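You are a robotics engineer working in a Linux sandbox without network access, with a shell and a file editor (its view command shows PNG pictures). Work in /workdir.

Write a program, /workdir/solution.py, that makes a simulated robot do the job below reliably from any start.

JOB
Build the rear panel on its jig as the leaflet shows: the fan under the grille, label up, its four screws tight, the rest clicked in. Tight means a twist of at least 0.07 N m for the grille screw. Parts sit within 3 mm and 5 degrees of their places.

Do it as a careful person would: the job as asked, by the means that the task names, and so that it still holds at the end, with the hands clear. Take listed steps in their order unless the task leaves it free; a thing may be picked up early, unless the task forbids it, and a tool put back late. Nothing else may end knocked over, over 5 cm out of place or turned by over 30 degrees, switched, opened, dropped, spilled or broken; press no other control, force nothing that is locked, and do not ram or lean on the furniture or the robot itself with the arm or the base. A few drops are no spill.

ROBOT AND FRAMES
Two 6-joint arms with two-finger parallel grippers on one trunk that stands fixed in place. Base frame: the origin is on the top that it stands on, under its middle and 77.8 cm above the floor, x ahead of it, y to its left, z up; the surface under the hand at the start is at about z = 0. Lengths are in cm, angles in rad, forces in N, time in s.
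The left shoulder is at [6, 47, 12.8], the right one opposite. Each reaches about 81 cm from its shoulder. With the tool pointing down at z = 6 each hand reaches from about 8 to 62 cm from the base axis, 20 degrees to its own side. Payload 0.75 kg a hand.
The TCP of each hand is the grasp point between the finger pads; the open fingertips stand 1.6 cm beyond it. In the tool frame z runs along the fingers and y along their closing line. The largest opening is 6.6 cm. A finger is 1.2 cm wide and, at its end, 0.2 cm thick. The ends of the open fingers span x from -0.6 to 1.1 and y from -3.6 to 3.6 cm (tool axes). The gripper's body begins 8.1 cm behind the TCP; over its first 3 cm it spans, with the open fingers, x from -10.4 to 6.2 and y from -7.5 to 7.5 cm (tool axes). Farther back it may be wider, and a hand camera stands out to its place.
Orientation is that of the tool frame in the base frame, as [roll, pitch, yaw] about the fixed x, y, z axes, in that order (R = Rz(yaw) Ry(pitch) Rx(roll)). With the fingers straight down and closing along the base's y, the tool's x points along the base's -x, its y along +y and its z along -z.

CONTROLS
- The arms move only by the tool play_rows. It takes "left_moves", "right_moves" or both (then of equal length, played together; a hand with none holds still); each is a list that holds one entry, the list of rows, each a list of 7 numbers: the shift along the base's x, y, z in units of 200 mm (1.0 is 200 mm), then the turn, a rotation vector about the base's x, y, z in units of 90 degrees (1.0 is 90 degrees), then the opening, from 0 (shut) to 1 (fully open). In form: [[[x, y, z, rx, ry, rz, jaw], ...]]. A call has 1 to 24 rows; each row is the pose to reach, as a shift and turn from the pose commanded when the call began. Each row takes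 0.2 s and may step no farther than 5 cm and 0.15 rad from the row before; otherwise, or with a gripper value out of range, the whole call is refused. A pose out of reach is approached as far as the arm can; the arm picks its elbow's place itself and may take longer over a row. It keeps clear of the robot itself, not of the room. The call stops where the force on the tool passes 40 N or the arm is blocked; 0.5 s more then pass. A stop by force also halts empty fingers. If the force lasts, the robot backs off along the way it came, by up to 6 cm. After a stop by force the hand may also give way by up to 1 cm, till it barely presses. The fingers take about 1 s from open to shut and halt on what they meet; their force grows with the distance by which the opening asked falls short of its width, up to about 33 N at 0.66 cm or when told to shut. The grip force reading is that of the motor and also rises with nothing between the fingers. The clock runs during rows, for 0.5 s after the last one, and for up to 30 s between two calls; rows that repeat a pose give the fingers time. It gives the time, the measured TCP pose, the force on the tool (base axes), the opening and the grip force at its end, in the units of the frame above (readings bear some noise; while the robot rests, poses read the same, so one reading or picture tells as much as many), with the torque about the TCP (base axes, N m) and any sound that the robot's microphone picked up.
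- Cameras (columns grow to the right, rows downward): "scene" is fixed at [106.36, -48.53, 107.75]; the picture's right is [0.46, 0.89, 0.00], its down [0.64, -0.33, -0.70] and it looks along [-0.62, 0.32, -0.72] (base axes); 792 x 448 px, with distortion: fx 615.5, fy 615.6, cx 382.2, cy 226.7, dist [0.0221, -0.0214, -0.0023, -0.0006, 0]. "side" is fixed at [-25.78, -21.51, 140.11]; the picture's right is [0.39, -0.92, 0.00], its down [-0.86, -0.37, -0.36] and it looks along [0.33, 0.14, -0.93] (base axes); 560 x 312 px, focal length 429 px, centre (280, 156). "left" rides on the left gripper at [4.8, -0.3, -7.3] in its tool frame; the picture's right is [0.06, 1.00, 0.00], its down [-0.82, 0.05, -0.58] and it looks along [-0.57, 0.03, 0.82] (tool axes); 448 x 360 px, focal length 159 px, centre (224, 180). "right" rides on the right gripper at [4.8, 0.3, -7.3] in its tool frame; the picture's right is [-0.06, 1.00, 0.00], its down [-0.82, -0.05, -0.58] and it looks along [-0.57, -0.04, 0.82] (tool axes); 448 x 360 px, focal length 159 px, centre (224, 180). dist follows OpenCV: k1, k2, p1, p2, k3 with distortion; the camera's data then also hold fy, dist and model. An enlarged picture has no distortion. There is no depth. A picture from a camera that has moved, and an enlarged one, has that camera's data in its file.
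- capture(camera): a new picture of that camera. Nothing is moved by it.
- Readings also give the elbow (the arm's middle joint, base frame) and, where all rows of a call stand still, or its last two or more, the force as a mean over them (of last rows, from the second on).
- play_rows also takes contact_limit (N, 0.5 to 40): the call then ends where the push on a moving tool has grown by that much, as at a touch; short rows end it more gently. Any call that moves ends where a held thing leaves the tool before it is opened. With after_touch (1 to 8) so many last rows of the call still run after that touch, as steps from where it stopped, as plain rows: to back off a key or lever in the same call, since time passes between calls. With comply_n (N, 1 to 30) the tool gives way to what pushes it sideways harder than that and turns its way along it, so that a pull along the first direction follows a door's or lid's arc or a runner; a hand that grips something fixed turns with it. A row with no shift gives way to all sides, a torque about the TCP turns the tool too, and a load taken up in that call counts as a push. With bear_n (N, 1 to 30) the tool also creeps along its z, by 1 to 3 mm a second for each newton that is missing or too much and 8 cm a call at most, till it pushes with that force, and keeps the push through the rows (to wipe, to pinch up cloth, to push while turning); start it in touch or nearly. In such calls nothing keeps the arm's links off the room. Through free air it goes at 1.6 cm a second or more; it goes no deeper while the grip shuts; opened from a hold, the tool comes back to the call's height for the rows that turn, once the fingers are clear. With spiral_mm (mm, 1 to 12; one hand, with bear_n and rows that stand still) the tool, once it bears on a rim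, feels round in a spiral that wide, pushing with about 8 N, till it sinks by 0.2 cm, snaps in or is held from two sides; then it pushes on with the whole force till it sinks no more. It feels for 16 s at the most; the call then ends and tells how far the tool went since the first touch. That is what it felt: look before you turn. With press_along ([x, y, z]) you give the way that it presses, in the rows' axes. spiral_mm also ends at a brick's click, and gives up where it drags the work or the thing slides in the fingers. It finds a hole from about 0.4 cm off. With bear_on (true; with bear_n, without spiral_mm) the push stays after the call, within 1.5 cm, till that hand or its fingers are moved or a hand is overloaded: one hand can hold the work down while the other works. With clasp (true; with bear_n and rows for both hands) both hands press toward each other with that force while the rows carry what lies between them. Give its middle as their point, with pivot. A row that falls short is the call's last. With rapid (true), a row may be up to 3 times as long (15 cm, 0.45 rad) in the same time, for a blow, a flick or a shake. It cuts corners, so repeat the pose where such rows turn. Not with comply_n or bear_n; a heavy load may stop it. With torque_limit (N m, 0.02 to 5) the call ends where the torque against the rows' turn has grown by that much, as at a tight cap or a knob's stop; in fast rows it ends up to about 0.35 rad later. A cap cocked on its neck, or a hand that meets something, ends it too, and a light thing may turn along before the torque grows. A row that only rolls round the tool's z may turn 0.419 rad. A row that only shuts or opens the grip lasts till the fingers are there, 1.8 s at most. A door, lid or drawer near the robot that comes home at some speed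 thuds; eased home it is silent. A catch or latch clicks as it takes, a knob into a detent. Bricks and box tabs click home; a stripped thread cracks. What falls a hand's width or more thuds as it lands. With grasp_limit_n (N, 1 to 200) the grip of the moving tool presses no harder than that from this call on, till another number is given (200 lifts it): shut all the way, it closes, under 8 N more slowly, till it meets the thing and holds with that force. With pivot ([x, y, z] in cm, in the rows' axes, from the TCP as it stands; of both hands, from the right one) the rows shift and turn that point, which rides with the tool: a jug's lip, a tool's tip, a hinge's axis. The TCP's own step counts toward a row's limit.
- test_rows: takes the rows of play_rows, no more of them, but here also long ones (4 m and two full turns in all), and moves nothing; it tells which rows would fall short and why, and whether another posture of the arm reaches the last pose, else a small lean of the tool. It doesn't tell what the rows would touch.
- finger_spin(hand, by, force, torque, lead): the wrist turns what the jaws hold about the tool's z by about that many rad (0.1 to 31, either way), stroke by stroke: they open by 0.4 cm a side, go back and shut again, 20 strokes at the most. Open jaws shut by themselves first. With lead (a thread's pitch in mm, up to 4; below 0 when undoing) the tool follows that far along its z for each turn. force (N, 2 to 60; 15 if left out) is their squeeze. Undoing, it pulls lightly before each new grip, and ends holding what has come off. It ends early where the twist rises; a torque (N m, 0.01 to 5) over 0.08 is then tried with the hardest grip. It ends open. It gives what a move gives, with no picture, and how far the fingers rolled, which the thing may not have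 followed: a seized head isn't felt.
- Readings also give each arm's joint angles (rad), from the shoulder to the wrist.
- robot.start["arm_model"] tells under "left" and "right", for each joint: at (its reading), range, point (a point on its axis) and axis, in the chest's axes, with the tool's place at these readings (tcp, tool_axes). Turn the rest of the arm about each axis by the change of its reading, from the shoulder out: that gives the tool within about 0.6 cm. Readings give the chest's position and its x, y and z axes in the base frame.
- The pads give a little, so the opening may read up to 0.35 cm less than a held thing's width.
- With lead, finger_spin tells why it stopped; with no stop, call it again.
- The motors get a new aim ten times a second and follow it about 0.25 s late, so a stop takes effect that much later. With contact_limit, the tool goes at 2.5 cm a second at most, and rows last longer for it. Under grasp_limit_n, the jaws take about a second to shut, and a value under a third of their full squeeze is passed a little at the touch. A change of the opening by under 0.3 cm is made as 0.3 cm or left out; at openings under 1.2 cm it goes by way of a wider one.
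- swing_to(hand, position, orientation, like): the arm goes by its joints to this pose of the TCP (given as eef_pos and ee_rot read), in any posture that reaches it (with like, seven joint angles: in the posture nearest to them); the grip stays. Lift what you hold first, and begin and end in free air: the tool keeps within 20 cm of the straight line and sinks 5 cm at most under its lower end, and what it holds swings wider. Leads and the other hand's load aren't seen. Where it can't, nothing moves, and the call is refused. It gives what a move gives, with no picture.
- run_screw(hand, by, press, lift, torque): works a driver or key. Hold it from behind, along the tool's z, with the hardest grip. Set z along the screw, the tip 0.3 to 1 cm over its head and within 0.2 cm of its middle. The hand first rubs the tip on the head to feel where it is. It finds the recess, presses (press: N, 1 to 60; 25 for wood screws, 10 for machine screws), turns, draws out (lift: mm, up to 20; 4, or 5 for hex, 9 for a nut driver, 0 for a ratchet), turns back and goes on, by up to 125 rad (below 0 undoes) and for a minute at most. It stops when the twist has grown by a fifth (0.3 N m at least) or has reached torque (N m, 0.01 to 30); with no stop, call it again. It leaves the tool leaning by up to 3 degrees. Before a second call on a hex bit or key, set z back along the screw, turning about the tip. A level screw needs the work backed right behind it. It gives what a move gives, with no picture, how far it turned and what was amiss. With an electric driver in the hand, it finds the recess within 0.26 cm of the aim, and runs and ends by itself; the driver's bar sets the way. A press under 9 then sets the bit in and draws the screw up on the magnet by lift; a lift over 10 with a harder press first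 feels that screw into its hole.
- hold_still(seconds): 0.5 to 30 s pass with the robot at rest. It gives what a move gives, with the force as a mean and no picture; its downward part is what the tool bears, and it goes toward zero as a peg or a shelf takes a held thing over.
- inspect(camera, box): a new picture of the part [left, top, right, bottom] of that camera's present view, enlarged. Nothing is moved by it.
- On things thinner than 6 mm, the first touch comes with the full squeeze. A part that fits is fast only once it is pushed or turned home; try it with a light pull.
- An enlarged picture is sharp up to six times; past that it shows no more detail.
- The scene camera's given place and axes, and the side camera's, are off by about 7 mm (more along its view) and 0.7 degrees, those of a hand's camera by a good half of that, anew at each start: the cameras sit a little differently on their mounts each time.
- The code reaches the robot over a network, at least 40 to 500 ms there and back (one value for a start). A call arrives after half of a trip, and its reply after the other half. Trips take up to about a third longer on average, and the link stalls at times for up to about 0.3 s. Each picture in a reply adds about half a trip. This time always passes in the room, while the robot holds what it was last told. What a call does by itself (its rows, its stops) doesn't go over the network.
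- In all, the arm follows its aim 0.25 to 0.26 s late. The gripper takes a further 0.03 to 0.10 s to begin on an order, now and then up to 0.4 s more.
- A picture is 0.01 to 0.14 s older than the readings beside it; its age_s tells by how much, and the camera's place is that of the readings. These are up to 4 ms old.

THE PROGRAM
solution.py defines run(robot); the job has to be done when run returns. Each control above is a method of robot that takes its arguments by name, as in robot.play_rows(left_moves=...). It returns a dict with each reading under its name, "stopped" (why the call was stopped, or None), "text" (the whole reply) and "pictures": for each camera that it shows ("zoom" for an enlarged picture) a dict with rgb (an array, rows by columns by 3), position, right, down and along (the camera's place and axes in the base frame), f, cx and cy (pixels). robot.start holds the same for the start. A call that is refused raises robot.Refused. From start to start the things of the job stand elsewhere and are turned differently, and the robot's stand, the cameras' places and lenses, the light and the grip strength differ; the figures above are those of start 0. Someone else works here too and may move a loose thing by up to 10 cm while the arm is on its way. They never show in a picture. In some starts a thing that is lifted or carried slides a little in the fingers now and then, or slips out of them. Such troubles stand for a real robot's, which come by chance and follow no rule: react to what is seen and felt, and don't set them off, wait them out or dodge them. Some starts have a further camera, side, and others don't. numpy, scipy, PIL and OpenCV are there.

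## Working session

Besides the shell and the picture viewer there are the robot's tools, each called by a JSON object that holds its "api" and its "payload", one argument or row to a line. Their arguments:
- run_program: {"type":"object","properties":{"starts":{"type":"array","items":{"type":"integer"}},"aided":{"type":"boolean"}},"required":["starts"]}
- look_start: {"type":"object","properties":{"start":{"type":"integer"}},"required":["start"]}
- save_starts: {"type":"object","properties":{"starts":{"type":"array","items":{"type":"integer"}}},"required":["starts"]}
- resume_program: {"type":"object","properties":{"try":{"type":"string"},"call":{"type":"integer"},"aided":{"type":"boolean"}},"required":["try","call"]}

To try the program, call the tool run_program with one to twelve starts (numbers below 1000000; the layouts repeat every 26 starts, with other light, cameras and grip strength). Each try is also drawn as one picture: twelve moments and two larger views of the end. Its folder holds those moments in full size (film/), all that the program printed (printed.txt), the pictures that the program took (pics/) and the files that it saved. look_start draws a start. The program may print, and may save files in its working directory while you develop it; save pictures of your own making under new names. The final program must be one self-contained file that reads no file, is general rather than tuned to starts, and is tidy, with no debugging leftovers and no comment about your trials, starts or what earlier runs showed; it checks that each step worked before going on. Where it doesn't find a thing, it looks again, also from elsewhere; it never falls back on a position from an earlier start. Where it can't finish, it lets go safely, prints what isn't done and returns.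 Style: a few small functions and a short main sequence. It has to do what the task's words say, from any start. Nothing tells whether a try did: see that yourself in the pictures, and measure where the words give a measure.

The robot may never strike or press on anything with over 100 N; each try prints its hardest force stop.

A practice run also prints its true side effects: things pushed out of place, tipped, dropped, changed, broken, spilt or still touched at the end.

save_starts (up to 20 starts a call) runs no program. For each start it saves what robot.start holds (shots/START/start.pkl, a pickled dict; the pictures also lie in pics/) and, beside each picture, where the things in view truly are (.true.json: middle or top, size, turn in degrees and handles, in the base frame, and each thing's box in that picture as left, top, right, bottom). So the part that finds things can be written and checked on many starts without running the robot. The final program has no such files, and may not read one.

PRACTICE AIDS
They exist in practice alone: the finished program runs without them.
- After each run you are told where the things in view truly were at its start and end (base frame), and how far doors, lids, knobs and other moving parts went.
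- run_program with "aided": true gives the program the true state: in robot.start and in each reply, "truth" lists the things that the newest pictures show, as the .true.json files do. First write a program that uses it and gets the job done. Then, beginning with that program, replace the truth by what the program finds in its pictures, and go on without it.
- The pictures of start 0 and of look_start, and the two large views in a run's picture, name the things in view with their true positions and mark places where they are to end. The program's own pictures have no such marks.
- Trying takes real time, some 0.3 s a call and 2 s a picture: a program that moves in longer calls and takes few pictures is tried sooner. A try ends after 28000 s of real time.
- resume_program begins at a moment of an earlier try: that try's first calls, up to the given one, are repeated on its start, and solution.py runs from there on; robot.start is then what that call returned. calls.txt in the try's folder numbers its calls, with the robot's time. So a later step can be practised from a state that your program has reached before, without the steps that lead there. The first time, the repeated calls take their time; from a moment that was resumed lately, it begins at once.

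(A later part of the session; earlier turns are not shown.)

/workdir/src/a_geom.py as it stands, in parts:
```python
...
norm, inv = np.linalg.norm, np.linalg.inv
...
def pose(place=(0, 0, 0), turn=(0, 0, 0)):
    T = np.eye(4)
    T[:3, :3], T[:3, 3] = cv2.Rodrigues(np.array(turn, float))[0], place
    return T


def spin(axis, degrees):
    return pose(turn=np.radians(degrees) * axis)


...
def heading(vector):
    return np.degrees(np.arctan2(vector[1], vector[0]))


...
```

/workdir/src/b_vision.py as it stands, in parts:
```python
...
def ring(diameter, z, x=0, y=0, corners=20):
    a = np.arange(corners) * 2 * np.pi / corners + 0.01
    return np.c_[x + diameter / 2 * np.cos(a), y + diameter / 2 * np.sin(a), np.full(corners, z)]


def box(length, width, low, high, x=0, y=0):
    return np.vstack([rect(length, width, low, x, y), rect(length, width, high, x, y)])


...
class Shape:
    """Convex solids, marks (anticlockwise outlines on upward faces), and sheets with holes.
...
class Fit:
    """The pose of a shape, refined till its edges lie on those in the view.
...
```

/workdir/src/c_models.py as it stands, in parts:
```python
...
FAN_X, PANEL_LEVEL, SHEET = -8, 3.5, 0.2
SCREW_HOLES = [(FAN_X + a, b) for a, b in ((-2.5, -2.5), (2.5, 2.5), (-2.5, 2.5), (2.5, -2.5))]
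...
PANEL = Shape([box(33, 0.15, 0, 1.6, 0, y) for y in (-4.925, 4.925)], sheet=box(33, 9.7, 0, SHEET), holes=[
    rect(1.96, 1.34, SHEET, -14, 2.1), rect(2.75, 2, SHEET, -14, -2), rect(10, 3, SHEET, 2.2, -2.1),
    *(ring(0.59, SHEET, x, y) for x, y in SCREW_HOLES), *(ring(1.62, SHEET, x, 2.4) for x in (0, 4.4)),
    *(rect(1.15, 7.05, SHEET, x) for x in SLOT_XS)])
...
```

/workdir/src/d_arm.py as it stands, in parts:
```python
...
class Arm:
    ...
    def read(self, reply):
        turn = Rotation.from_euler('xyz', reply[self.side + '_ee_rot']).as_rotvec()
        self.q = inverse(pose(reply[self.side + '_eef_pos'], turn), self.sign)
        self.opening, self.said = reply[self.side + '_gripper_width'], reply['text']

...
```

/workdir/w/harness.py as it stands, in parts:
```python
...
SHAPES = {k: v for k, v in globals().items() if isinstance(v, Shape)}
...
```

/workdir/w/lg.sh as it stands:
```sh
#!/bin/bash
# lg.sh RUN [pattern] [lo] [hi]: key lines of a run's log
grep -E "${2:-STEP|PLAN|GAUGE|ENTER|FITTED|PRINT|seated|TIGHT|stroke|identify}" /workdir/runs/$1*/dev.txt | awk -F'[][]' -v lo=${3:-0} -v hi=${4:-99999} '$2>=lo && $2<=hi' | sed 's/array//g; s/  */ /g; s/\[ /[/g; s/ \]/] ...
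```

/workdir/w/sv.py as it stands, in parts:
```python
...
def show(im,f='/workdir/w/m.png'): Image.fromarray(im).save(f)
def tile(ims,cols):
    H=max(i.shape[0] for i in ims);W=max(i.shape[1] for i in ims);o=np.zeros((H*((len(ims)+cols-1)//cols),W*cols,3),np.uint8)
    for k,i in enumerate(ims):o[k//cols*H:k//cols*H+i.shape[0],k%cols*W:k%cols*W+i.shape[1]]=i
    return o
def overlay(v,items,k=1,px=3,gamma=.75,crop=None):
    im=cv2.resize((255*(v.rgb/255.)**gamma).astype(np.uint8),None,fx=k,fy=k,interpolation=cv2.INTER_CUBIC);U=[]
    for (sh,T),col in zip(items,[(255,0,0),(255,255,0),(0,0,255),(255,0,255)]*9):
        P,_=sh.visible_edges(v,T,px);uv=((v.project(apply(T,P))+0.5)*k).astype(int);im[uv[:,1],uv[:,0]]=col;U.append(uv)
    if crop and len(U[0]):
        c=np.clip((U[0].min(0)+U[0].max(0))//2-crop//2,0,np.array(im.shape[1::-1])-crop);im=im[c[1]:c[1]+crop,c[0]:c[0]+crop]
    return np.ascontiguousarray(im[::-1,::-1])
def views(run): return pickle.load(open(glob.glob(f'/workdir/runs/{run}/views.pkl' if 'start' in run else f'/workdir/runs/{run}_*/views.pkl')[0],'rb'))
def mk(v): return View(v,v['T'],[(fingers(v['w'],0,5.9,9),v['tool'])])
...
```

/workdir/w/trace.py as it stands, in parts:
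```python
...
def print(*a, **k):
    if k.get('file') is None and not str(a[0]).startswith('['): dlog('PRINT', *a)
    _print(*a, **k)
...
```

View /workdir/w/m.png

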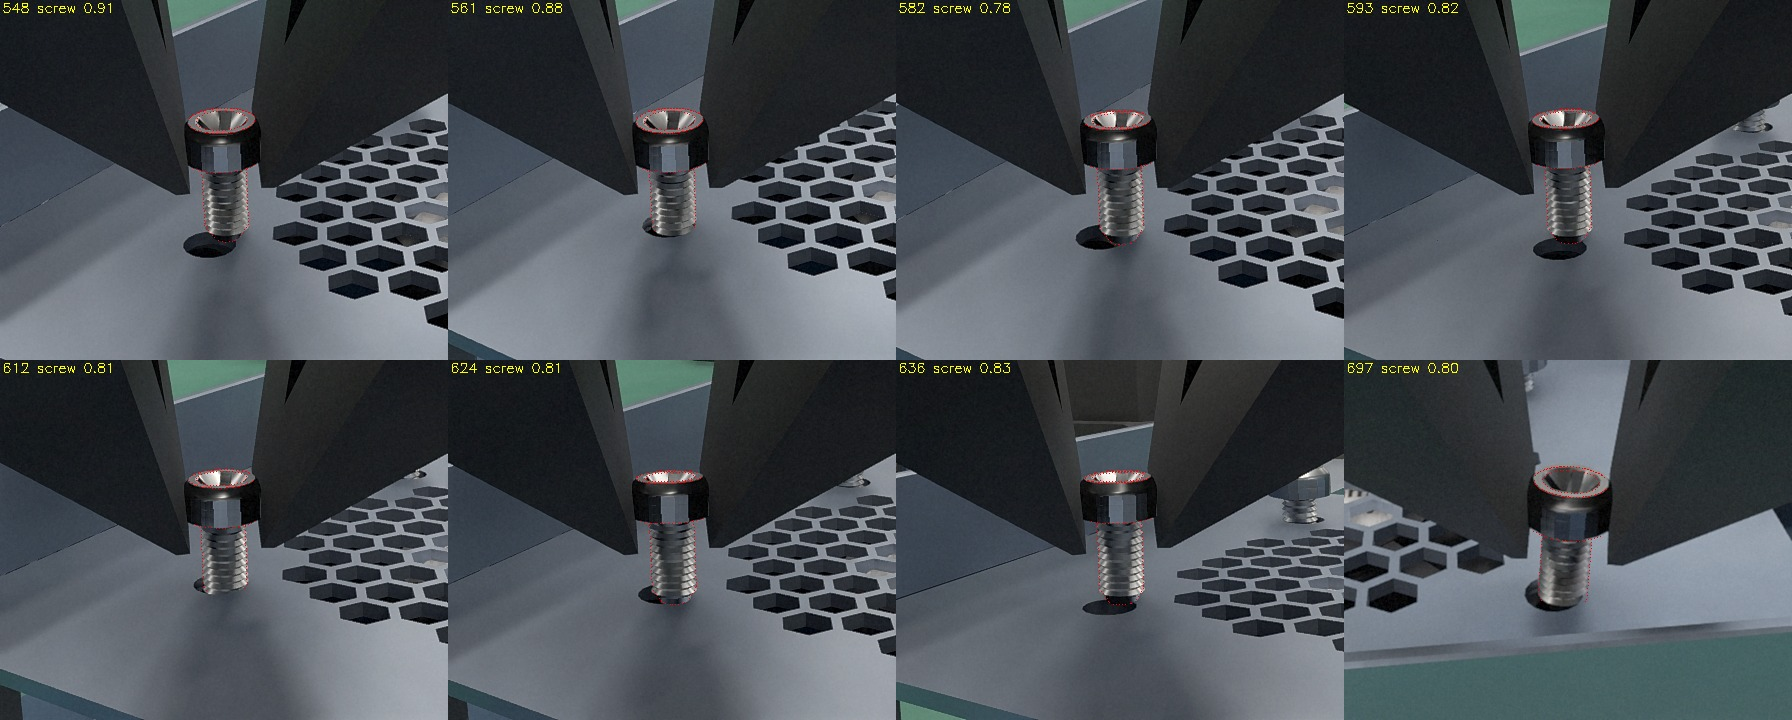

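```bash
cd /workdir && cat > w/t.py <<'EOF'
exec(open('/workdir/w/sv.py').read())
ims=[]
HOLE=Shape([],sheet=box(60,60,0,SHEET),holes=[ring(.59,SHEET)])
for run in ('058_start0','059_start0','060_start0'):
  V=views(run); Fs=pickle.load(open(f'/workdir/runs/{run}/fits.pkl','rb')); sc=None
  for f in Fs:
    v=V[f['view']]
    if f['shape']=='screw': sc=f['T']
    if f['shape']=='panel':
        w=mk(v); w.blockers+=[(SHAPES[s.upper()],T) for s,T in f['blockers'] if s=='screw']; H=min((f['T']@pose((x,y,0)) for x,y in SCREW_HOLES),key=lambda H:norm(H[:2,3]-f['args'][1][:2,3]))
        g=Fit(w,HOLE,H,(.2,.2,.001,.001,.001,.001),(7,5,3,2)); F=spin(Z,heading(H[:3,3]-w.T[:3,3])); e=np.degrees(np.arcsin((w.T[2,3]-H[2,3])/norm(w.T[:3,3]-H[:3,3])))
        print(run[:3],v['call'],v['side'][0],'el %.0f'%e,'%.2f %.2f'%(f['share'],g.share),((g.T[:3,3]-H[:3,3])@F[:3,:3])[:2],'moved',(H[:3,3]-f['args'][1][:3,3]-.35*Z)@F[:3,:3])
        if v['call'] in (305,543,610,686) or len(ims)==0: ims.append(overlay(w,[(PANEL,f['T'])],2,2))
show(tile(ims,2))
EOF
python w/t.py
```

```text
058 305 r el 33 0.70 0.62 [0.01 0.  ] moved [-0.09  0.03 -0.08]
058 321 r el 39 0.67 0.75 [-0.    0.01] moved [-0.12 -0.02 -0.09]
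058 331 r el 42 0.65 0.86 [0.   0.01] moved [-0.06 -0.01 -0.06]
058 340 r el 42 0.60 0.93 [0.02 0.01] moved [-0.14  0.01 -0.12]
058 350 r el 44 0.64 0.84 [-0.  0.] moved [-0.14  0.02 -0.07]
058 364 r el 50 0.65 0.90 [ 0. -0.] moved [-0.1  -0.   -0.04]
058 375 r el 46 0.65 0.90 [0.01 0.01] moved [-0.18  0.03 -0.1 ]
058 388 r el 44 0.55 0.89 [0.01 0.02] moved [-0.26 -0.06 -0.09]
058 402 r el 49 0.62 0.90 [ 0. -0.] moved [-0.11 -0.   -0.03]
059 361 l el 34 0.79 0.88 [-0.01 -0.01] moved [ 0.03 -0.01  0.01]
059 409 r el 40 0.82 0.61 [0.02 0.04] moved [ 0.04 -0.02 -0.02]
059 430 r el 39 0.77 0.66 [ 0.01 -0.01] moved [0.03 0.03 0.01]
059 443 r el 40 0.79 0.83 [-0.02 -0.02] moved [-0.02  0.04 -0.06]
059 469 r el 29 0.88 0.81 [-0.04 -0.01] moved [-0.09  0.   -0.04]
060 543 r el 33 0.68 0.74 [-0.12  0.09] moved [ 0.04 -0.14 -0.05]
060 555 r el 34 0.69 0.70 [-0.11  0.08] moved [ 0.04 -0.09 -0.06]
060 568 r el 32 0.69 0.67 [-0.12  0.09] moved [ 0.06 -0.16 -0.04]
060 587 r el 29 0.68 0.75 [-0.02  0.02] moved [ 0.04 -0.08 -0.08]
060 598 r el 29 0.66 0.76 [-0.02  0.02] moved [-0.05 -0.09 -0.06]
060 616 r el 28 0.66 0.74 [-0.02  0.02] moved [-0.05 -0.05 -0.11]
060 629 r el 22 0.57 0.46 [-0.03  0.02] moved [ 0.02 -0.07 -0.02]
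060 685 l el 43 0.77 0.69 [-0.    0.01] moved [ 0.08  0.   -0.04]
060 703 l el 38 0.78 0.73 [-0.01 -0.  ] moved [ 0.05 -0.03 -0.03]
060 714 l el 67 0.73 0.00 [0. 0.] moved [-0.01 -0.02 -0.01]
```

View /workdir/w/m.png

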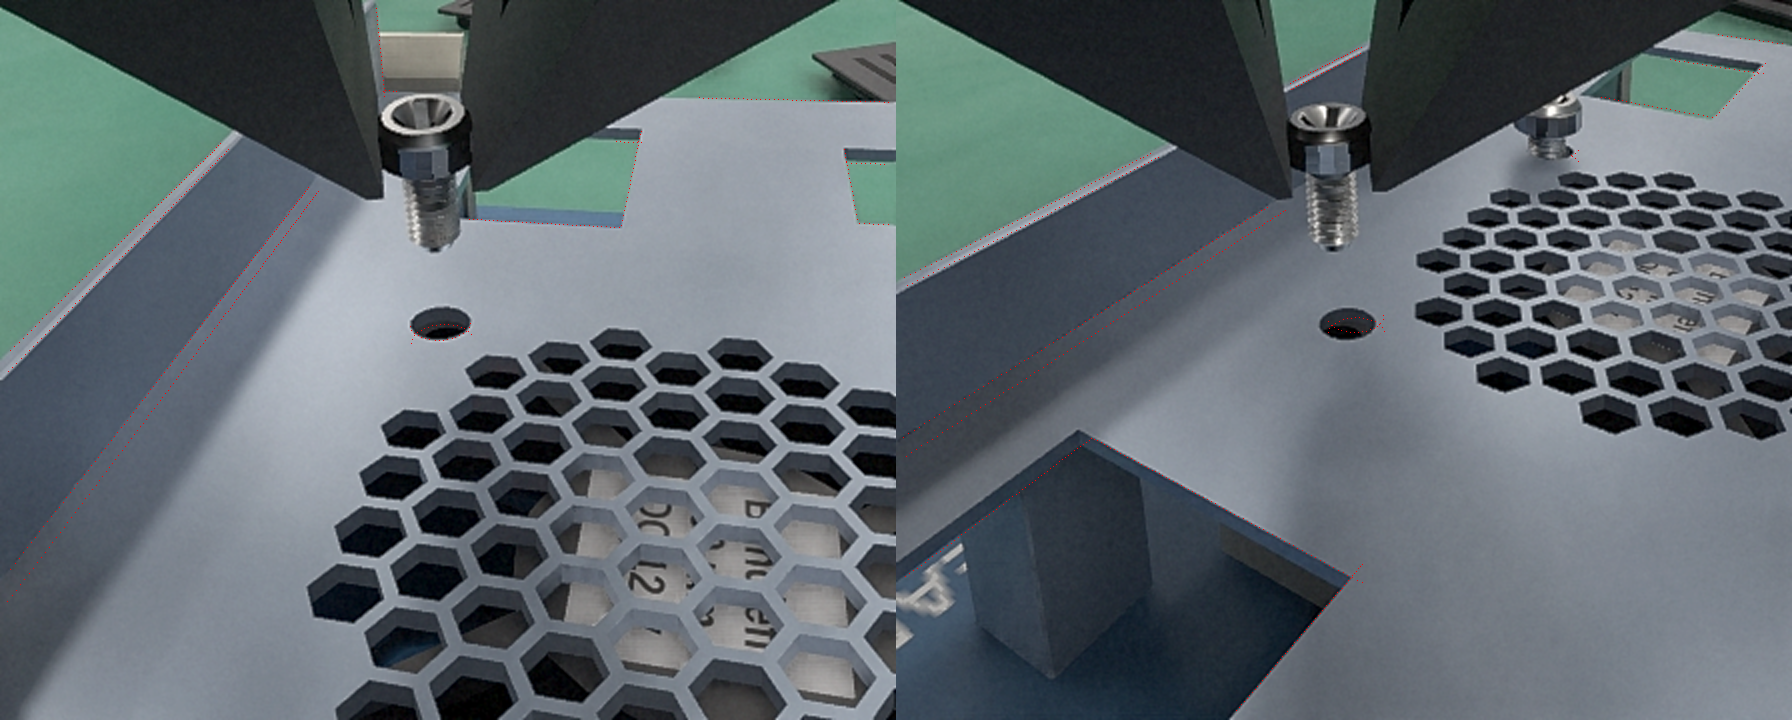

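```bash
cd /workdir && W=175 w/lg.sh 060 'play_rows' 763 781 | sed "s/play_rows left {'left_moves'//" ; cat > w/t.py <<'EOF'
import pickle
for r in pickle.load(open('/workdir/runs/060_start0/replies.pkl','rb')):
    if 727<r['call']<780 and r['left_gripper_width']<1: print(r['call'],r['left_moment'],r['left_gripper_width'],r['left_eef_pos'],r['left_ft_force'])
EOF
python w/t.py
```

```text
[763] : 3} t 1476.4 [28.5, 9.19, 5.44] F [0.5, -1.4, -1.7] w 1.67 0.1 
[764] : 3} t 1477.8 [28.51, 9.19, 5.44] F [3.0, -5.4, 1.0] w 0.78 33.0 
[765] : 19, 'torque_limit': 0.1} t 1482.5 [28.49, 9.2, 5.41] F [2.3, -3.9, 0.1] w 0.78 33.5 
[766] : 3} t 1484.0 [28.49, 9.2, 5.41] F [2.4, -4.1, -0.3] w 1.67 0.0 
[767] : 14} t 1487.7 [28.53, 9.2, 5.43] F [2.0, -3.5, -0.7] w 1.67 0.0 
[768] : 3} t 1489.1 [28.51, 9.19, 5.44] F [1.7, -3.4, 0.4] w 0.78 33.1 
[769] : 18, 'torque_limit': 0.1} t 1493.5 [28.49, 9.19, 5.43] F [-0.6, 2.7, 0.9] w 0.78 33.0 
[770] : 3} t 1495.0 [28.5, 9.18, 5.47] F [2.2, -4.5, 0.1] w 1.77 0.1 
[771] : 14} t 1498.6 [28.52, 9.2, 5.48] F [4.1, -4.4, 0.9] w 1.77 0.1 
[772] : 3} t 1500.1 [28.47, 9.16, 5.47] F [-1.1, 1.2, 1.3] w 1.77 0.0 
[773] : 3} t 1501.6 [28.48, 9.15, 5.44] F [0.9, -1.3, 2.6] w 1.77 0.0 
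[774] : 3} t 1503.0 [28.5, 9.17, 5.44] F [2.7, -5.9, 2.3] w 0.78 33.2 
[775] : 19, 'torque_limit': 0.1} t 1507.6 [28.21, 9.43, 5.47] F [-3.9, 5.2, 0.3] w 0.61 33.2 stopped in row 10 (left hand): the torque grew by the 
[776] : 3} t 1509.0 [28.3, 9.25, 5.63] F [-0.5, 0.9, -4.8] w 1.71 0.0 
[777] : 7} t 1511.3 [28.42, 9.19, 6.64] F [-3.6, 5.9, -2.5] w 1.71 0.1 
[778] : 3} t 1512.9 [28.57, 9.21, 6.05] F [-3.9, 6.6, 1.3] w 1.71 0.1 
[779] : 3} t 1514.3 [28.71, 9.04, 6.23] F [4.2, -8.0, -1.1] w 1.71 0.1 
[780] : 3} t 1515.8 [28.67, 9.02, 6.25] F [4.1, -7.7, -1.9] w 1.71 0.1 
[781] : 3} t 1517.3 [28.65, 8.98, 6.15] F [4.8, -9.3, -1.0] w 1.71 0.1 
728 [0.18, 0.09, 0.0] 0.8 [28.51, 9.14, 5.4] [2.7, -4.4, 0.3]
729 [0.18, 0.18, 0.04] 0.8 [28.52, 9.13, 5.41] [1.3, -2.4, 0.1]
738 [0.22, 0.08, -0.02] 0.78 [28.52, 9.17, 5.39] [2.6, -5.5, 1.1]
739 [0.06, 0.08, 0.04] 0.78 [28.48, 9.18, 5.38] [0.8, -2.2, -0.8]
743 [0.23, 0.07, 0.03] 0.78 [28.5, 9.2, 5.4] [2.5, -3.0, 0.5]
744 [-0.13, -0.04, 0.12] 0.78 [28.47, 9.21, 5.4] [-1.2, 0.5, -0.1]
750 [0.18, 0.07, -0.01] 0.78 [28.45, 9.28, 5.43] [1.8, -0.4, 0.8]
751 [0.03, -0.04, 0.07] 0.78 [28.43, 9.18, 5.45] [0.1, -0.5, -0.4]
755 [0.25, 0.16, 0.01] 0.78 [28.48, 9.17, 5.39] [1.9, -4.4, 3.1]
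756 [0.01, 0.07, 0.12] 0.78 [28.49, 9.19, 5.4] [0.8, -2.3, 0.3]
764 [0.28, 0.12, -0.01] 0.78 [28.51, 9.19, 5.44] [3.0, -5.4, 1.0]
765 [0.15, 0.07, 0.01] 0.78 [28.49, 9.2, 5.41] [2.3, -3.9, 0.1]
768 [0.22, 0.08, 0.03] 0.78 [28.51, 9.19, 5.44] [1.7, -3.4, 0.4]
769 [-0.12, 0.06, 0.07] 0.78 [28.49, 9.19, 5.43] [-0.6, 2.7, 0.9]
774 [0.23, 0.13, -0.01] 0.78 [28.5, 9.17, 5.44] [2.7, -5.9, 2.3]
775 [-0.14, -0.15, -0.11] 0.61 [28.21, 9.43, 5.47] [-3.9, 5.2, 0.3]
```

```bash
cd /workdir && cat > w/t.py <<'EOF'
import pickle
for r in pickle.load(open('/workdir/runs/060_start0/replies.pkl','rb')):
    if 772<r['call']<780: print(r['call'],r['left_joint angles'],r['stopped'])
EOF
python w/t.py; grep '^\[775\]' runs/060_start0/dev.txt | head -1 | cut -c130-
```

```text
773 [1.028, 0.408, 0.0, 1.593, 0.016, 1.169, 2.697] None
774 [1.028, 0.408, 0.0, 1.593, 0.016, 1.168, 2.698] None
775 [1.03, 0.407, 0.0, 1.595, 0.016, 1.187, 0.248] stopped in row 10 (left hand): the torque grew by the amount asked; the commanded pose is now the measured one
776 [1.031, 0.407, 0.0, 1.59, 0.016, 1.185, 0.26] None
777 [1.037, 0.407, 0.0, 1.555, -0.005, 1.236, 2.709] None
778 [1.033, 0.422, 0.0, 1.552, -0.002, 1.234, 2.719] None
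779 [1.03, 0.417, 0.0, 1.552, 0.003, 1.223, 2.714] None
in row 10 (left hand): the torque grew by the amount asked; the commanded pose is now the measured one stopped in row 10 (left hand): the torque grew by the amount asked; the commanded pose is now the measured one
```

```bash
cd /workdir; ls src exp w; wc -l src/*.py
```

```text
exp:
e1.py
e10.py
e11.py
e12.py
e13.py
e14.py
e15.py
e16.py
e17.py
e18.py
e2.py
e3.py
e4.py
e5.py
e6.py
e7.py
e8.py
e9.py
p1.py
p2.py
p3.py
p4.py
s1.py
s2.py

src:
a_geom.py
b_vision.py
c_models.py
d_arm.py
e_calib.py
f_room.py
g_kinds.py
h_find.py
i_plan.py
j_handle.py
k_job.py

w:
__pycache__
ba1.py
ba2.py
cal1.pkl
cal1.py
cal5.pkl
dbg.py
dv.py
fing.py
fing2.py
fing3.py
fit0.py
fr1.py
fr2.py
harness.py
id.pkl
j_handle_old.py
kin1.pkl
kin1.py
layouts.pkl
lg.sh
lib0.py
lib1.py
m.png
m2.png
models0.py
mont.py
o1.txt
o2.txt
par1.pkl
par2.pkl
parts1.py
pick.py
src_ctx4
sum.py
sum.txt
sv.py
t.py
t1.py
t10.py
t11.py
t12.py
t13.py
t2.py
t3.py
t4.py
t5.py
t6.py
t7.py
t8.py
t9.py
trace.py
v1.py
v2.py
vis0.py
  109 src/a_geom.py
  205 src/b_vision.py
   63 src/c_models.py
  262 src/d_arm.py
  116 src/e_calib.py
   25 src/f_room.py
   69 src/g_kinds.py
  200 src/h_find.py
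  102 src/i_plan.py
  190 src/j_handle.py
   95 src/k_job.py
 1436 total
```

```bash
cd /workdir; cat src/a_geom.py src/b_vision.py src/c_models.py
```

```text
"""Builds the rear panel on its jig with two arms and their hand cameras.

Lengths are in cm, angles in rad unless a name says degrees, poses are 4 x 4 matrices.
"""
from itertools import compress, product

import cv2
import numpy as np
from scipy.optimize import least_squares
from scipy.spatial import ConvexHull
from scipy.spatial.transform import Rotation

# ---------------------------------------------------------------- geometry

X, Y, Z = np.eye(3)
DOWN = np.diag([-1.0, 1.0, -1.0, 1.0])
norm, inv = np.linalg.norm, np.linalg.inv


class Trouble(Exception):
    """A step did not work out."""


class Lost(Trouble):
    """A part is not where it was taken to be."""

    def __init__(self, part):
        super().__init__('the %s is not where it was' % part.kind.name)
        self.part = part


def pose(place=(0, 0, 0), turn=(0, 0, 0)):
    T = np.eye(4)
    T[:3, :3], T[:3, 3] = cv2.Rodrigues(np.array(turn, float))[0], place
    return T


def spin(axis, degrees):
    return pose(turn=np.radians(degrees) * axis)


def apply(T, points):
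    return np.asarray(points, float) @ T[:3, :3].T + T[:3, 3]


def nudge(T, step):
    """T shifted by step[:3] and turned about its own origin by step[3:], in the outer axes."""
    out = pose(turn=step[3:]) @ T
    out[:3, 3] = T[:3, 3] + step[:3]
    return out


def between(A, B):
    """The step that nudges A onto B."""
    return np.r_[B[:3, 3] - A[:3, 3], Rotation.from_matrix(B[:3, :3] @ A[:3, :3].T).as_rotvec()]


def raised(T, height):
    return pose(height * Z) @ T


def heading(vector):
    return np.degrees(np.arctan2(vector[1], vector[0]))


def turns(axis, angles):
    """Rotation matrices about the y (1) or z (2) axis."""
    R = np.zeros(np.shape(angles) + (3, 3))
    i, j = (axis + 1) % 3, (axis + 2) % 3
    R[..., axis, axis] = 1
    R[..., i, i] = R[..., j, j] = np.cos(angles)
    R[..., j, i] = np.sin(angles)
    R[..., i, j] = -np.sin(angles)
    return R


# ---------------------------------------------------------------- kinematics

UPPER_ARM, FOREARM, HAND = np.array([6.0, 0, 30]), 30.0, 20.0
JOINT_LOW = np.array([-1.5, -1.75, 0.45, -3.0, 0.25, -3.0])
JOINT_HIGH = np.array([2.1, 1.19, 3.05, 3.0, 2.16, 3.0])


def shoulder(sign):
    return np.array([6.0, -47 * sign, 12.8])


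def forward(q, sign):
    """Tool poses, elbows and wrists for joint angles (..., 6); sign is 1 right, -1 left."""
    upper = turns(2, sign * q[..., 0]) @ turns(1, q[..., 1])
    fore = upper @ turns(1, q[..., 2])
    T = np.zeros(q.shape[:-1] + (4, 4))
    T[..., :3, :3] = fore @ turns(2, sign * q[..., 3]) @ turns(1, q[..., 4]) @ turns(2, sign * q[..., 5])
    elbow = shoulder(sign) + upper @ UPPER_ARM
    wrist = elbow + FOREARM * fore[..., 2]
    T[..., :3, 3], T[..., 3, 3] = wrist + HAND * T[..., :3, 2], 1
    return T, elbow, wrist


def inverse(T, sign):
    """Elbow-up joint angles for tool poses (..., 4, 4)."""
    x, y, z = np.moveaxis(T[..., :3, 3] - HAND * T[..., :3, 2] - shoulder(sign), -1, 0)
    upper, crook = norm(UPPER_ARM), np.arctan2(UPPER_ARM[0], UPPER_ARM[2])
    bend = np.arccos(np.clip((x * x + y * y + z * z - upper ** 2 - FOREARM ** 2) / (2 * upper * FOREARM), -1, 1))
    pan = np.arctan2(y, x)
    lift = np.arctan2(np.hypot(x, y), z) - np.arctan2(FOREARM * np.sin(bend), upper + FOREARM * np.cos(bend))
    W = np.swapaxes(turns(2, pan) @ turns(1, lift + bend), -1, -2) @ T[..., :3, :3]
    return np.stack([sign * pan, lift - crook, bend + crook, sign * np.arctan2(W[..., 1, 2], W[..., 0, 2]),
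                     np.arccos(np.clip(W[..., 2, 2], -1, 1)), sign * np.arctan2(W[..., 2, 1], -W[..., 2, 0])], -1)


# ---------------------------------------------------------------- shapes and pictures

def rect(length, width, z, x=0, y=0):
    return np.array([[x + a * length / 2, y + b * width / 2, z] for a, b in ((-1, -1), (1, -1), (1, 1), (-1, 1))])


def ring(diameter, z, x=0, y=0, corners=20):
    a = np.arange(corners) * 2 * np.pi / corners + 0.01
    return np.c_[x + diameter / 2 * np.cos(a), y + diameter / 2 * np.sin(a), np.full(corners, z)]


def box(length, width, low, high, x=0, y=0):
    return np.vstack([rect(length, width, low, x, y), rect(length, width, high, x, y)])


def rounded(length, width, radius, low, high):
    return np.vstack([box(length - 2 * radius * (1 - np.cos(a)), width - 2 * radius * (1 - np.sin(a)), low, high)
                      for a in np.radians([0, 30, 60, 90])])


def plug(length, width, low, high, chamfer):
    return np.vstack([rect(length - 2 * chamfer, width - 2 * chamfer, low), box(length, width, low + chamfer, high)])


def lathe(*rings):
    return np.vstack([ring(diameter, z) for diameter, z in rings])


class Shape:
    """Convex solids, marks (anticlockwise outlines on upward faces), and sheets with holes.

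    A sheet is a box with the outlines of the holes through it; it hides nothing.
    """

    def __init__(self, solids, marks=(), sheet=None, holes=()):
        self.solids = list(solids) + ([] if sheet is None else [sheet])
        self.points, self.opaque = np.vstack(self.solids), len(solids)
        self.faces, edges = [], []
        for solid in self.solids:
            hull = ConvexHull(solid)
            self.faces.append(np.unique(hull.equations.round(5), axis=0))
            for (i, corner), j in np.ndenumerate(hull.neighbors):
                a, b = hull.equations[[i, j], :3]
                if j > i and a @ b < 0.9999:
                    edges.append((*solid[np.delete(hull.simplices[i], corner)], a, b, a @ b < 0.8))
        rims = [(mark, Z, True) for mark in marks] + [(hole, Z, False) for hole in holes]
        rims += [(hole * (1, 1, 0), -Z, False) for hole in holes]
        for rim, face, sharp in rims:
            for a, b in zip(rim, np.roll(rim, -1, 0)):
                edges.append((a, b, face, np.cross(Z, b - a), sharp))
        self.starts, self.ends, *self.sides, self.sharp = map(np.array, zip(*edges))
        self.middle = (self.points.min(0) + self.points.max(0)) / 2
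        self.radius = norm(self.points - self.middle, axis=1).max()

    def distance(self, points):
        return np.min([(points @ faces[:, :3].T + faces[:, 3]).max(-1) for faces in self.faces], 0)

    def hides(self, eye, points, margin=-0.01):
        hidden = np.zeros(len(points), bool)
        for faces in self.faces[:self.opaque]:
            a, b = points @ faces[:, :3].T + faces[:, 3] - margin, faces[:, :3] @ eye + faces[:, 3] - margin
            cut = a / (a - b + 1e-12)
            enter, leave = np.where((a > 0) & (b <= 0), cut, 0), np.where((a <= 0) & (b > 0), cut, 1)
            hidden |= (enter.max(1) < leave.min(1)) & ~((a > 0) & (b > 0)).any(1)
        return hidden

    def visible_edges(self, view, T, spacing=4):
        """Points every few pixels along the outlines and creases in view, and their directions."""
        eye = apply(inv(T), view.T[:3, 3])
        start, run = self.starts, self.ends - self.starts
        sight = eye - start - run / 2
        facing = ((np.array(self.sides) * sight).sum(-1) > 0).sum(0)
        count = norm(np.cross(run, sight), axis=1) / (sight ** 2).sum(1) * view.f / spacing
        count = np.minimum(count, 600) * ((facing == 1) | (facing == 2) & self.sharp)
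        ends = np.r_[0, np.cumsum(count)]
        marks = np.arange(0.5, ends[-1])
        edge = np.searchsorted(ends, marks) - 1
        points = start[edge] + run[edge] * ((marks - ends[edge]) / count[edge])[:, None]
        keep = np.flatnonzero(view.sees(apply(T, points)))
        keep = keep[~self.hides(eye, points[keep])]
        return points[keep], run[edge[keep]]


class View:
    """A picture, its camera's pose, and the (shape, pose) pairs that block its sight."""

    def __init__(self, picture, T, blockers=()):
        self.rgb, self.f, self.T, self.blockers = picture['rgb'], picture['f'], T, list(blockers)
        self.centre = np.array([picture['cx'], picture['cy']]) - 0.5
        self.smooth, self.edges = cv2.GaussianBlur(self.rgb.astype(np.float32), (0, 0), 0.8), None

    def project(self, points):
        local = apply(inv(self.T), points)
        return local[..., :2] / np.maximum(local[..., 2:], 1e-3) * self.f + self.centre

    def on_level(self, pixels, z):
        rays = np.insert((np.asarray(pixels, float) - self.centre) / self.f, 2, 1, -1) @ self.T[:3, :3].T
        return self.T[:3, 3] + rays * (z - self.T[2, 3]) / np.minimum(rays[..., 2:], -1e-3)

    def sees(self, points):
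        pixels = self.project(points)
        seen = (pixels > 3).all(1) & (pixels < np.array(self.rgb.shape[1::-1]) - 4).all(1)
        for shape, T in self.blockers:
            seen[seen] = ~shape.hides(apply(inv(T), self.T[:3, 3]), apply(inv(T), points[seen]), 0.07)
        return seen

    def silhouette(self, solids, T):
        mask = np.zeros(self.rgb.shape[:2], np.uint8)
        for solid in solids:
            corners = np.clip(self.project(apply(T, solid)), -1e4, 1e4) * 16
            cv2.fillConvexPoly(mask, cv2.convexHull(corners.astype(np.int32)), 1, shift=4)
        return mask

    def foreign(self):
        """The pixels that show neither the green bench nor the blue plate of the jig."""
        red, green, blue = np.moveaxis(self.smooth, -1, 0)
        tint, light = (green - red) / (green + red + 20), np.maximum(green, blue)
        ground = tint > max(np.percentile(tint, 85), 0.18) - 0.095
        return ~ground | (light < 0.35 * np.median(np.r_[light[ground], 0]))

    def colours(self, pixels):
        u, v = np.moveaxis(pixels.astype(np.float32), -1, 0)
        return cv2.remap(self.smooth, u, v, cv2.INTER_CUBIC, borderMode=cv2.BORDER_REPLICATE)

    def edginess(self, pixels, along):
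        """How clearly an edge runs near each pixel in the direction given for it, from 0 to 1."""
        if self.edges is None:
            down, right = np.gradient(self.smooth, axis=(0, 1))
            slopes = [norm(down * np.cos(a) - right * np.sin(a), axis=2) for a in np.arange(8) * np.pi / 8]
            clear = np.clip((2 * np.array(slopes) - np.roll(slopes, 4, 0) - 3) / 10, 0, 1)
            self.edges = np.array([cv2.GaussianBlur(cv2.dilate(e, np.ones((3, 3))), (0, 0), 2) for e in clear])
        u, v = np.moveaxis(np.clip(pixels, 0, np.array(self.rgb.shape[1::-1]) - 1).round().astype(int), -1, 0)
        return self.edges[(np.arctan2(along[:, 1], along[:, 0]) * 8 / np.pi).round().astype(int) % 8, v, u]

    def find_edges(self, points, directions, reach):
        """Looks across each model edge for the picture's edge: its pixel, normal and weight."""
        pixels = self.project(points)
        along = self.project(points + 1e-3 * directions) - pixels
        along /= norm(along, axis=1)[:, None] + 1e-12
        across = along[:, ::-1] * (1, -1)
        steps = np.arange(-reach - 1.5, reach + 1.6, 0.5)
        lines = pixels[:, None] + steps[:, None] * across[:, None]
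        profile = sum(self.colours(lines + side * along[:, None]) for side in (-1.3, 0, 1.3)) / 3
        slope = norm(profile[:, 2:] - profile[:, :-2], axis=2)
        left, mid, right, steps = slope[:, :-2], slope[:, 1:-1], slope[:, 2:], steps[2:-2]
        merit = ((mid > left) & (mid >= right)) * np.sqrt(mid) * np.exp(-0.7 * (steps / reach) ** 2)
        best = np.arange(len(points)), merit.argmax(1)
        weight = np.clip((mid[best] - 3) / 10, 0, 1) * (merit[best] > 0)
        peak = 0.25 * (left - right)[best] / np.minimum((left - 2 * mid + right)[best], -1e-6)
        return pixels + (steps[best[1]] + np.clip(peak, -0.5, 0.5))[:, None] * across, across, weight

    def slopes(self, points, across, origin):
        """How far the points move across their edges, in pixels, for a nudge about origin."""
        local = apply(inv(self.T), points)
        pull = np.c_[across, -(across * local[:, :2]).sum(1) / local[:, 2]] * self.f / local[:, 2:]
        pull = pull @ self.T[:3, :3].T
        return np.c_[pull, np.cross(points - origin, pull)]


class Fit:
    """The pose of a shape, refined till its edges lie on those in the view.

    spread is how far the guess may be off, as a nudge of the frame axes. share is the part of the shape's
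    edges that was found, snug the part that fits closely, and weight what the view tells of the pose.
    """

    def __init__(self, view, shape, guess, spread, reaches, axes=None, start=None):
        prior = inv(nudges(guess, spread, axes))
        prior, self.share, self.snug, self.weight = prior.T @ prior, 0.0, 0.0, np.zeros((6, 6))
        self.T = guess if start is None else start
        for reach in reaches:
            points, directions = shape.visible_edges(view, self.T)
            if not len(points):
                break
            pixels, across, found = view.find_edges(apply(self.T, points), directions @ self.T[:3, :3].T, reach)
            for _ in range(3):
                miss = ((pixels - view.project(apply(self.T, points))) * across).sum(1)
                slopes = view.slopes(apply(self.T, points), across, self.T[:3, 3])
                weighted = slopes.T * found / (1 + (3 * miss / reach) ** 2) / 4
                self.weight, self.share = weighted @ slopes, np.mean(found * (abs(miss) < 1.5))
                self.snug = np.mean(found / (1 + (miss / 0.6) ** 2))
                pull = weighted @ miss - prior @ between(guess, self.T)
                self.T = nudge(self.T, np.linalg.solve(self.weight + prior, pull))


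def nudges(T, spread, axes):
    """As columns, the nudges of T that come of nudging the frame axes by each part of the spread."""
    axes = pose(T[:3, 3]) if axes is None else axes
    R = axes[:3, :3]
    return np.block([[R, np.cross(R.T, T[:3, 3] - axes[:3, 3]).T], [0 * R, R]]) * spread


def seek(view, shape, guess, spread, axes=None):
    """The best fit from the likeliest of many poses scattered round the guess."""
    points, directions = shape.visible_edges(view, guess, 7)
    steps = np.random.default_rng(0).normal(size=(1500, 6)) @ nudges(guess, spread, axes).T
    if len(points):
        points, directions = apply(guess, points), directions @ guess[:3, :3].T
        moved = points + steps[:, None, :3] + np.cross(steps[:, None, 3:], points - guess[:3, 3])
        along = view.project(points + 1e-3 * directions) - view.project(points)
        steps = steps[np.argsort(-view.edginess(view.project(moved), along).mean(1))]
    starts = [guess] + [nudge(guess, step) for step in steps[:4]]
    return max((Fit(view, shape, guess, spread, (7, 5, 3, 3), axes, start) for start in starts), key=lambda fit: fit.share)


# ---------------------------------------------------------------- the things of the job

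TIP = np.array([0.35, 0, 1.64])                      # middle of the fingertips' end, in the tool frame
OPEN, SHUT = 6.6, 0.06
FAN_X, PANEL_LEVEL, SHEET = -8, 3.5, 0.2
SCREW_HOLES = [(FAN_X + a, b) for a, b in ((-2.5, -2.5), (2.5, 2.5), (-2.5, 2.5), (2.5, -2.5))]
SLOT_XS = 8.9 + 2.032 * np.arange(4)


def corner_guides(x, half_x, half_y, leg_x, leg_y, straight, top, chamfer):
    profile = (0, 1), (0.5, 1), (0, straight), (chamfer, top), (0.5, top)
    for a, b in product((-1, 1), repeat=2):
        yield np.array([(x + a * (half_x + t), b * (half_y + s), z) for t, z in profile for s in (-leg_y, 0.5)])
        yield np.array([(x + a * (half_x + s), b * (half_y + t), z) for t, z in profile for s in (-leg_x, 0)])


def finger_section(opening, back):
    """The corners of one finger, so far behind its end."""
    return np.array([(x, opening / 2 + y, TIP[2] - back) for x in (-0.14 - 0.363 * back, 0.85 + 0.197 * back)
                     for y in (0.1 * back, min(0.155 + 0.465 * back, 2.9))])


def fingers(opening, *backs):
    finger = np.vstack([finger_section(opening, back) for back in backs])
    return Shape([finger, finger * (1, -1, 1)])


def blank(length, width, plug_length, plug_width, rib_length, rib_width):
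    return Shape([plug(plug_length, plug_width, 0, 0.58, 0.12), box(length, width, 0.58, 0.69),
                  box(rib_length, rib_width, 0.69, 1.7)])


def paddle(*profile):
    return np.array([(x, y, z) for x, top in profile for y in (-0.55, 0.55) for z in (1.6, top)])


JIG = Shape([box(36.4, 12.8, 0, 1),
             *(box(1.4, 1.2, 1, PANEL_LEVEL, x, y) for x in (-15.8, -3, 7, 15.8) for y in (-4.4, 4.4)),
             *corner_guides(FAN_X, 3.03, 3.03, 1.6, 1.1, 1.8, 2.2, 0.25),
             *corner_guides(0, 16.53, 5.03, 1.8, 1.3, 3.9, 4.4, 0.35)])
PANEL = Shape([box(33, 0.15, 0, 1.6, 0, y) for y in (-4.925, 4.925)], sheet=box(33, 9.7, 0, SHEET), holes=[
    rect(1.96, 1.34, SHEET, -14, 2.1), rect(2.75, 2, SHEET, -14, -2), rect(10, 3, SHEET, 2.2, -2.1),
    *(ring(0.59, SHEET, x, y) for x, y in SCREW_HOLES), *(ring(1.62, SHEET, x, 2.4) for x in (0, 4.4)),
    *(rect(1.15, 7.05, SHEET, x) for x in SLOT_XS)])
COVER = Shape([box(33, 9.7, 0, SHEET)])
FAN = Shape([rounded(6, 6, 0.3, 0, 0.35), rounded(6, 6, 0.3, 2.15, 2.5), lathe((5.95, 0.35), (5.95, 2.15)),
             *(lathe((0.8, 0.35), (0.8, 2.15)) + (x - FAN_X, y, 0) for x, y in SCREW_HOLES)],
            [rect(1.82, 1.82, 2.52), ring(5.68, 2.5, corners=32), *(ring(0.41, 2.5, x - FAN_X, y) for x, y in SCREW_HOLES)])
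SCREW = Shape([lathe((0.3, 0), (0.493, 0.155), (0.493, 0.975)), lathe((0.85, 0.975), (0.85, 1.3), (0.73, 1.4))],
              [ring(0.73, 1.4), ring(0.557, 1.4)])
ROCKER = Shape([plug(1.9, 1.28, 0, 1.3, 0.15), box(2.19, 1.55, 1.3, 1.6),
                paddle((-0.85, 1.8), (0, 1.89)), paddle((0, 1.89), (0.85, 2.15))])
INLET = Shape([plug(2.7, 1.95, 0, 1.8, 0.18), rounded(3.1, 2.4, 0.2, 1.8, 2.5)],
              [np.c_[[-1.2, 1.2, 1.2, 0.7, -0.7, -1.2], [-0.8, -0.8, 0.3, 0.8, 0.8, 0.3], [2.5] * 6]])
GROMMET = Shape([lathe((1.3, 0), (1.59, 0.19), (1.59, 0.7)), lathe((2.3, 0.7), (2.3, 1.3), (2.02, 1.42))])
PORT_BLANK = blank(10.6, 3.6, 9.94, 2.93, 4.4, 0.56)
SLOT_BLANK = blank(7.82, 1.71, 6.98, 1.09, 3.6, 0.47)
JIG_FITTINGS = [*JIG.solids[1:], box(8.2, 1, 1, 1.05, 0, -5.7), *(box(1, 1, 1, 1.2, x, y) for x in (-17.4, 17.4) for y in (-5.6, 5.6))]
LEAFLET = Shape([np.vstack([rect(42.5, 19, 0), rect(42.5, 4, 26.5, 0, 7.5)])])
DRIVER_STAND = Shape([box(20, 8, 0, 6), *(lathe((4.6, 6), (4.6, top)) + x * X for x, top in ((-4.35, 19), (4.35, 23.5)))])
SCREW_REST = Shape([box(11, 3, 0, 1.2)])
```

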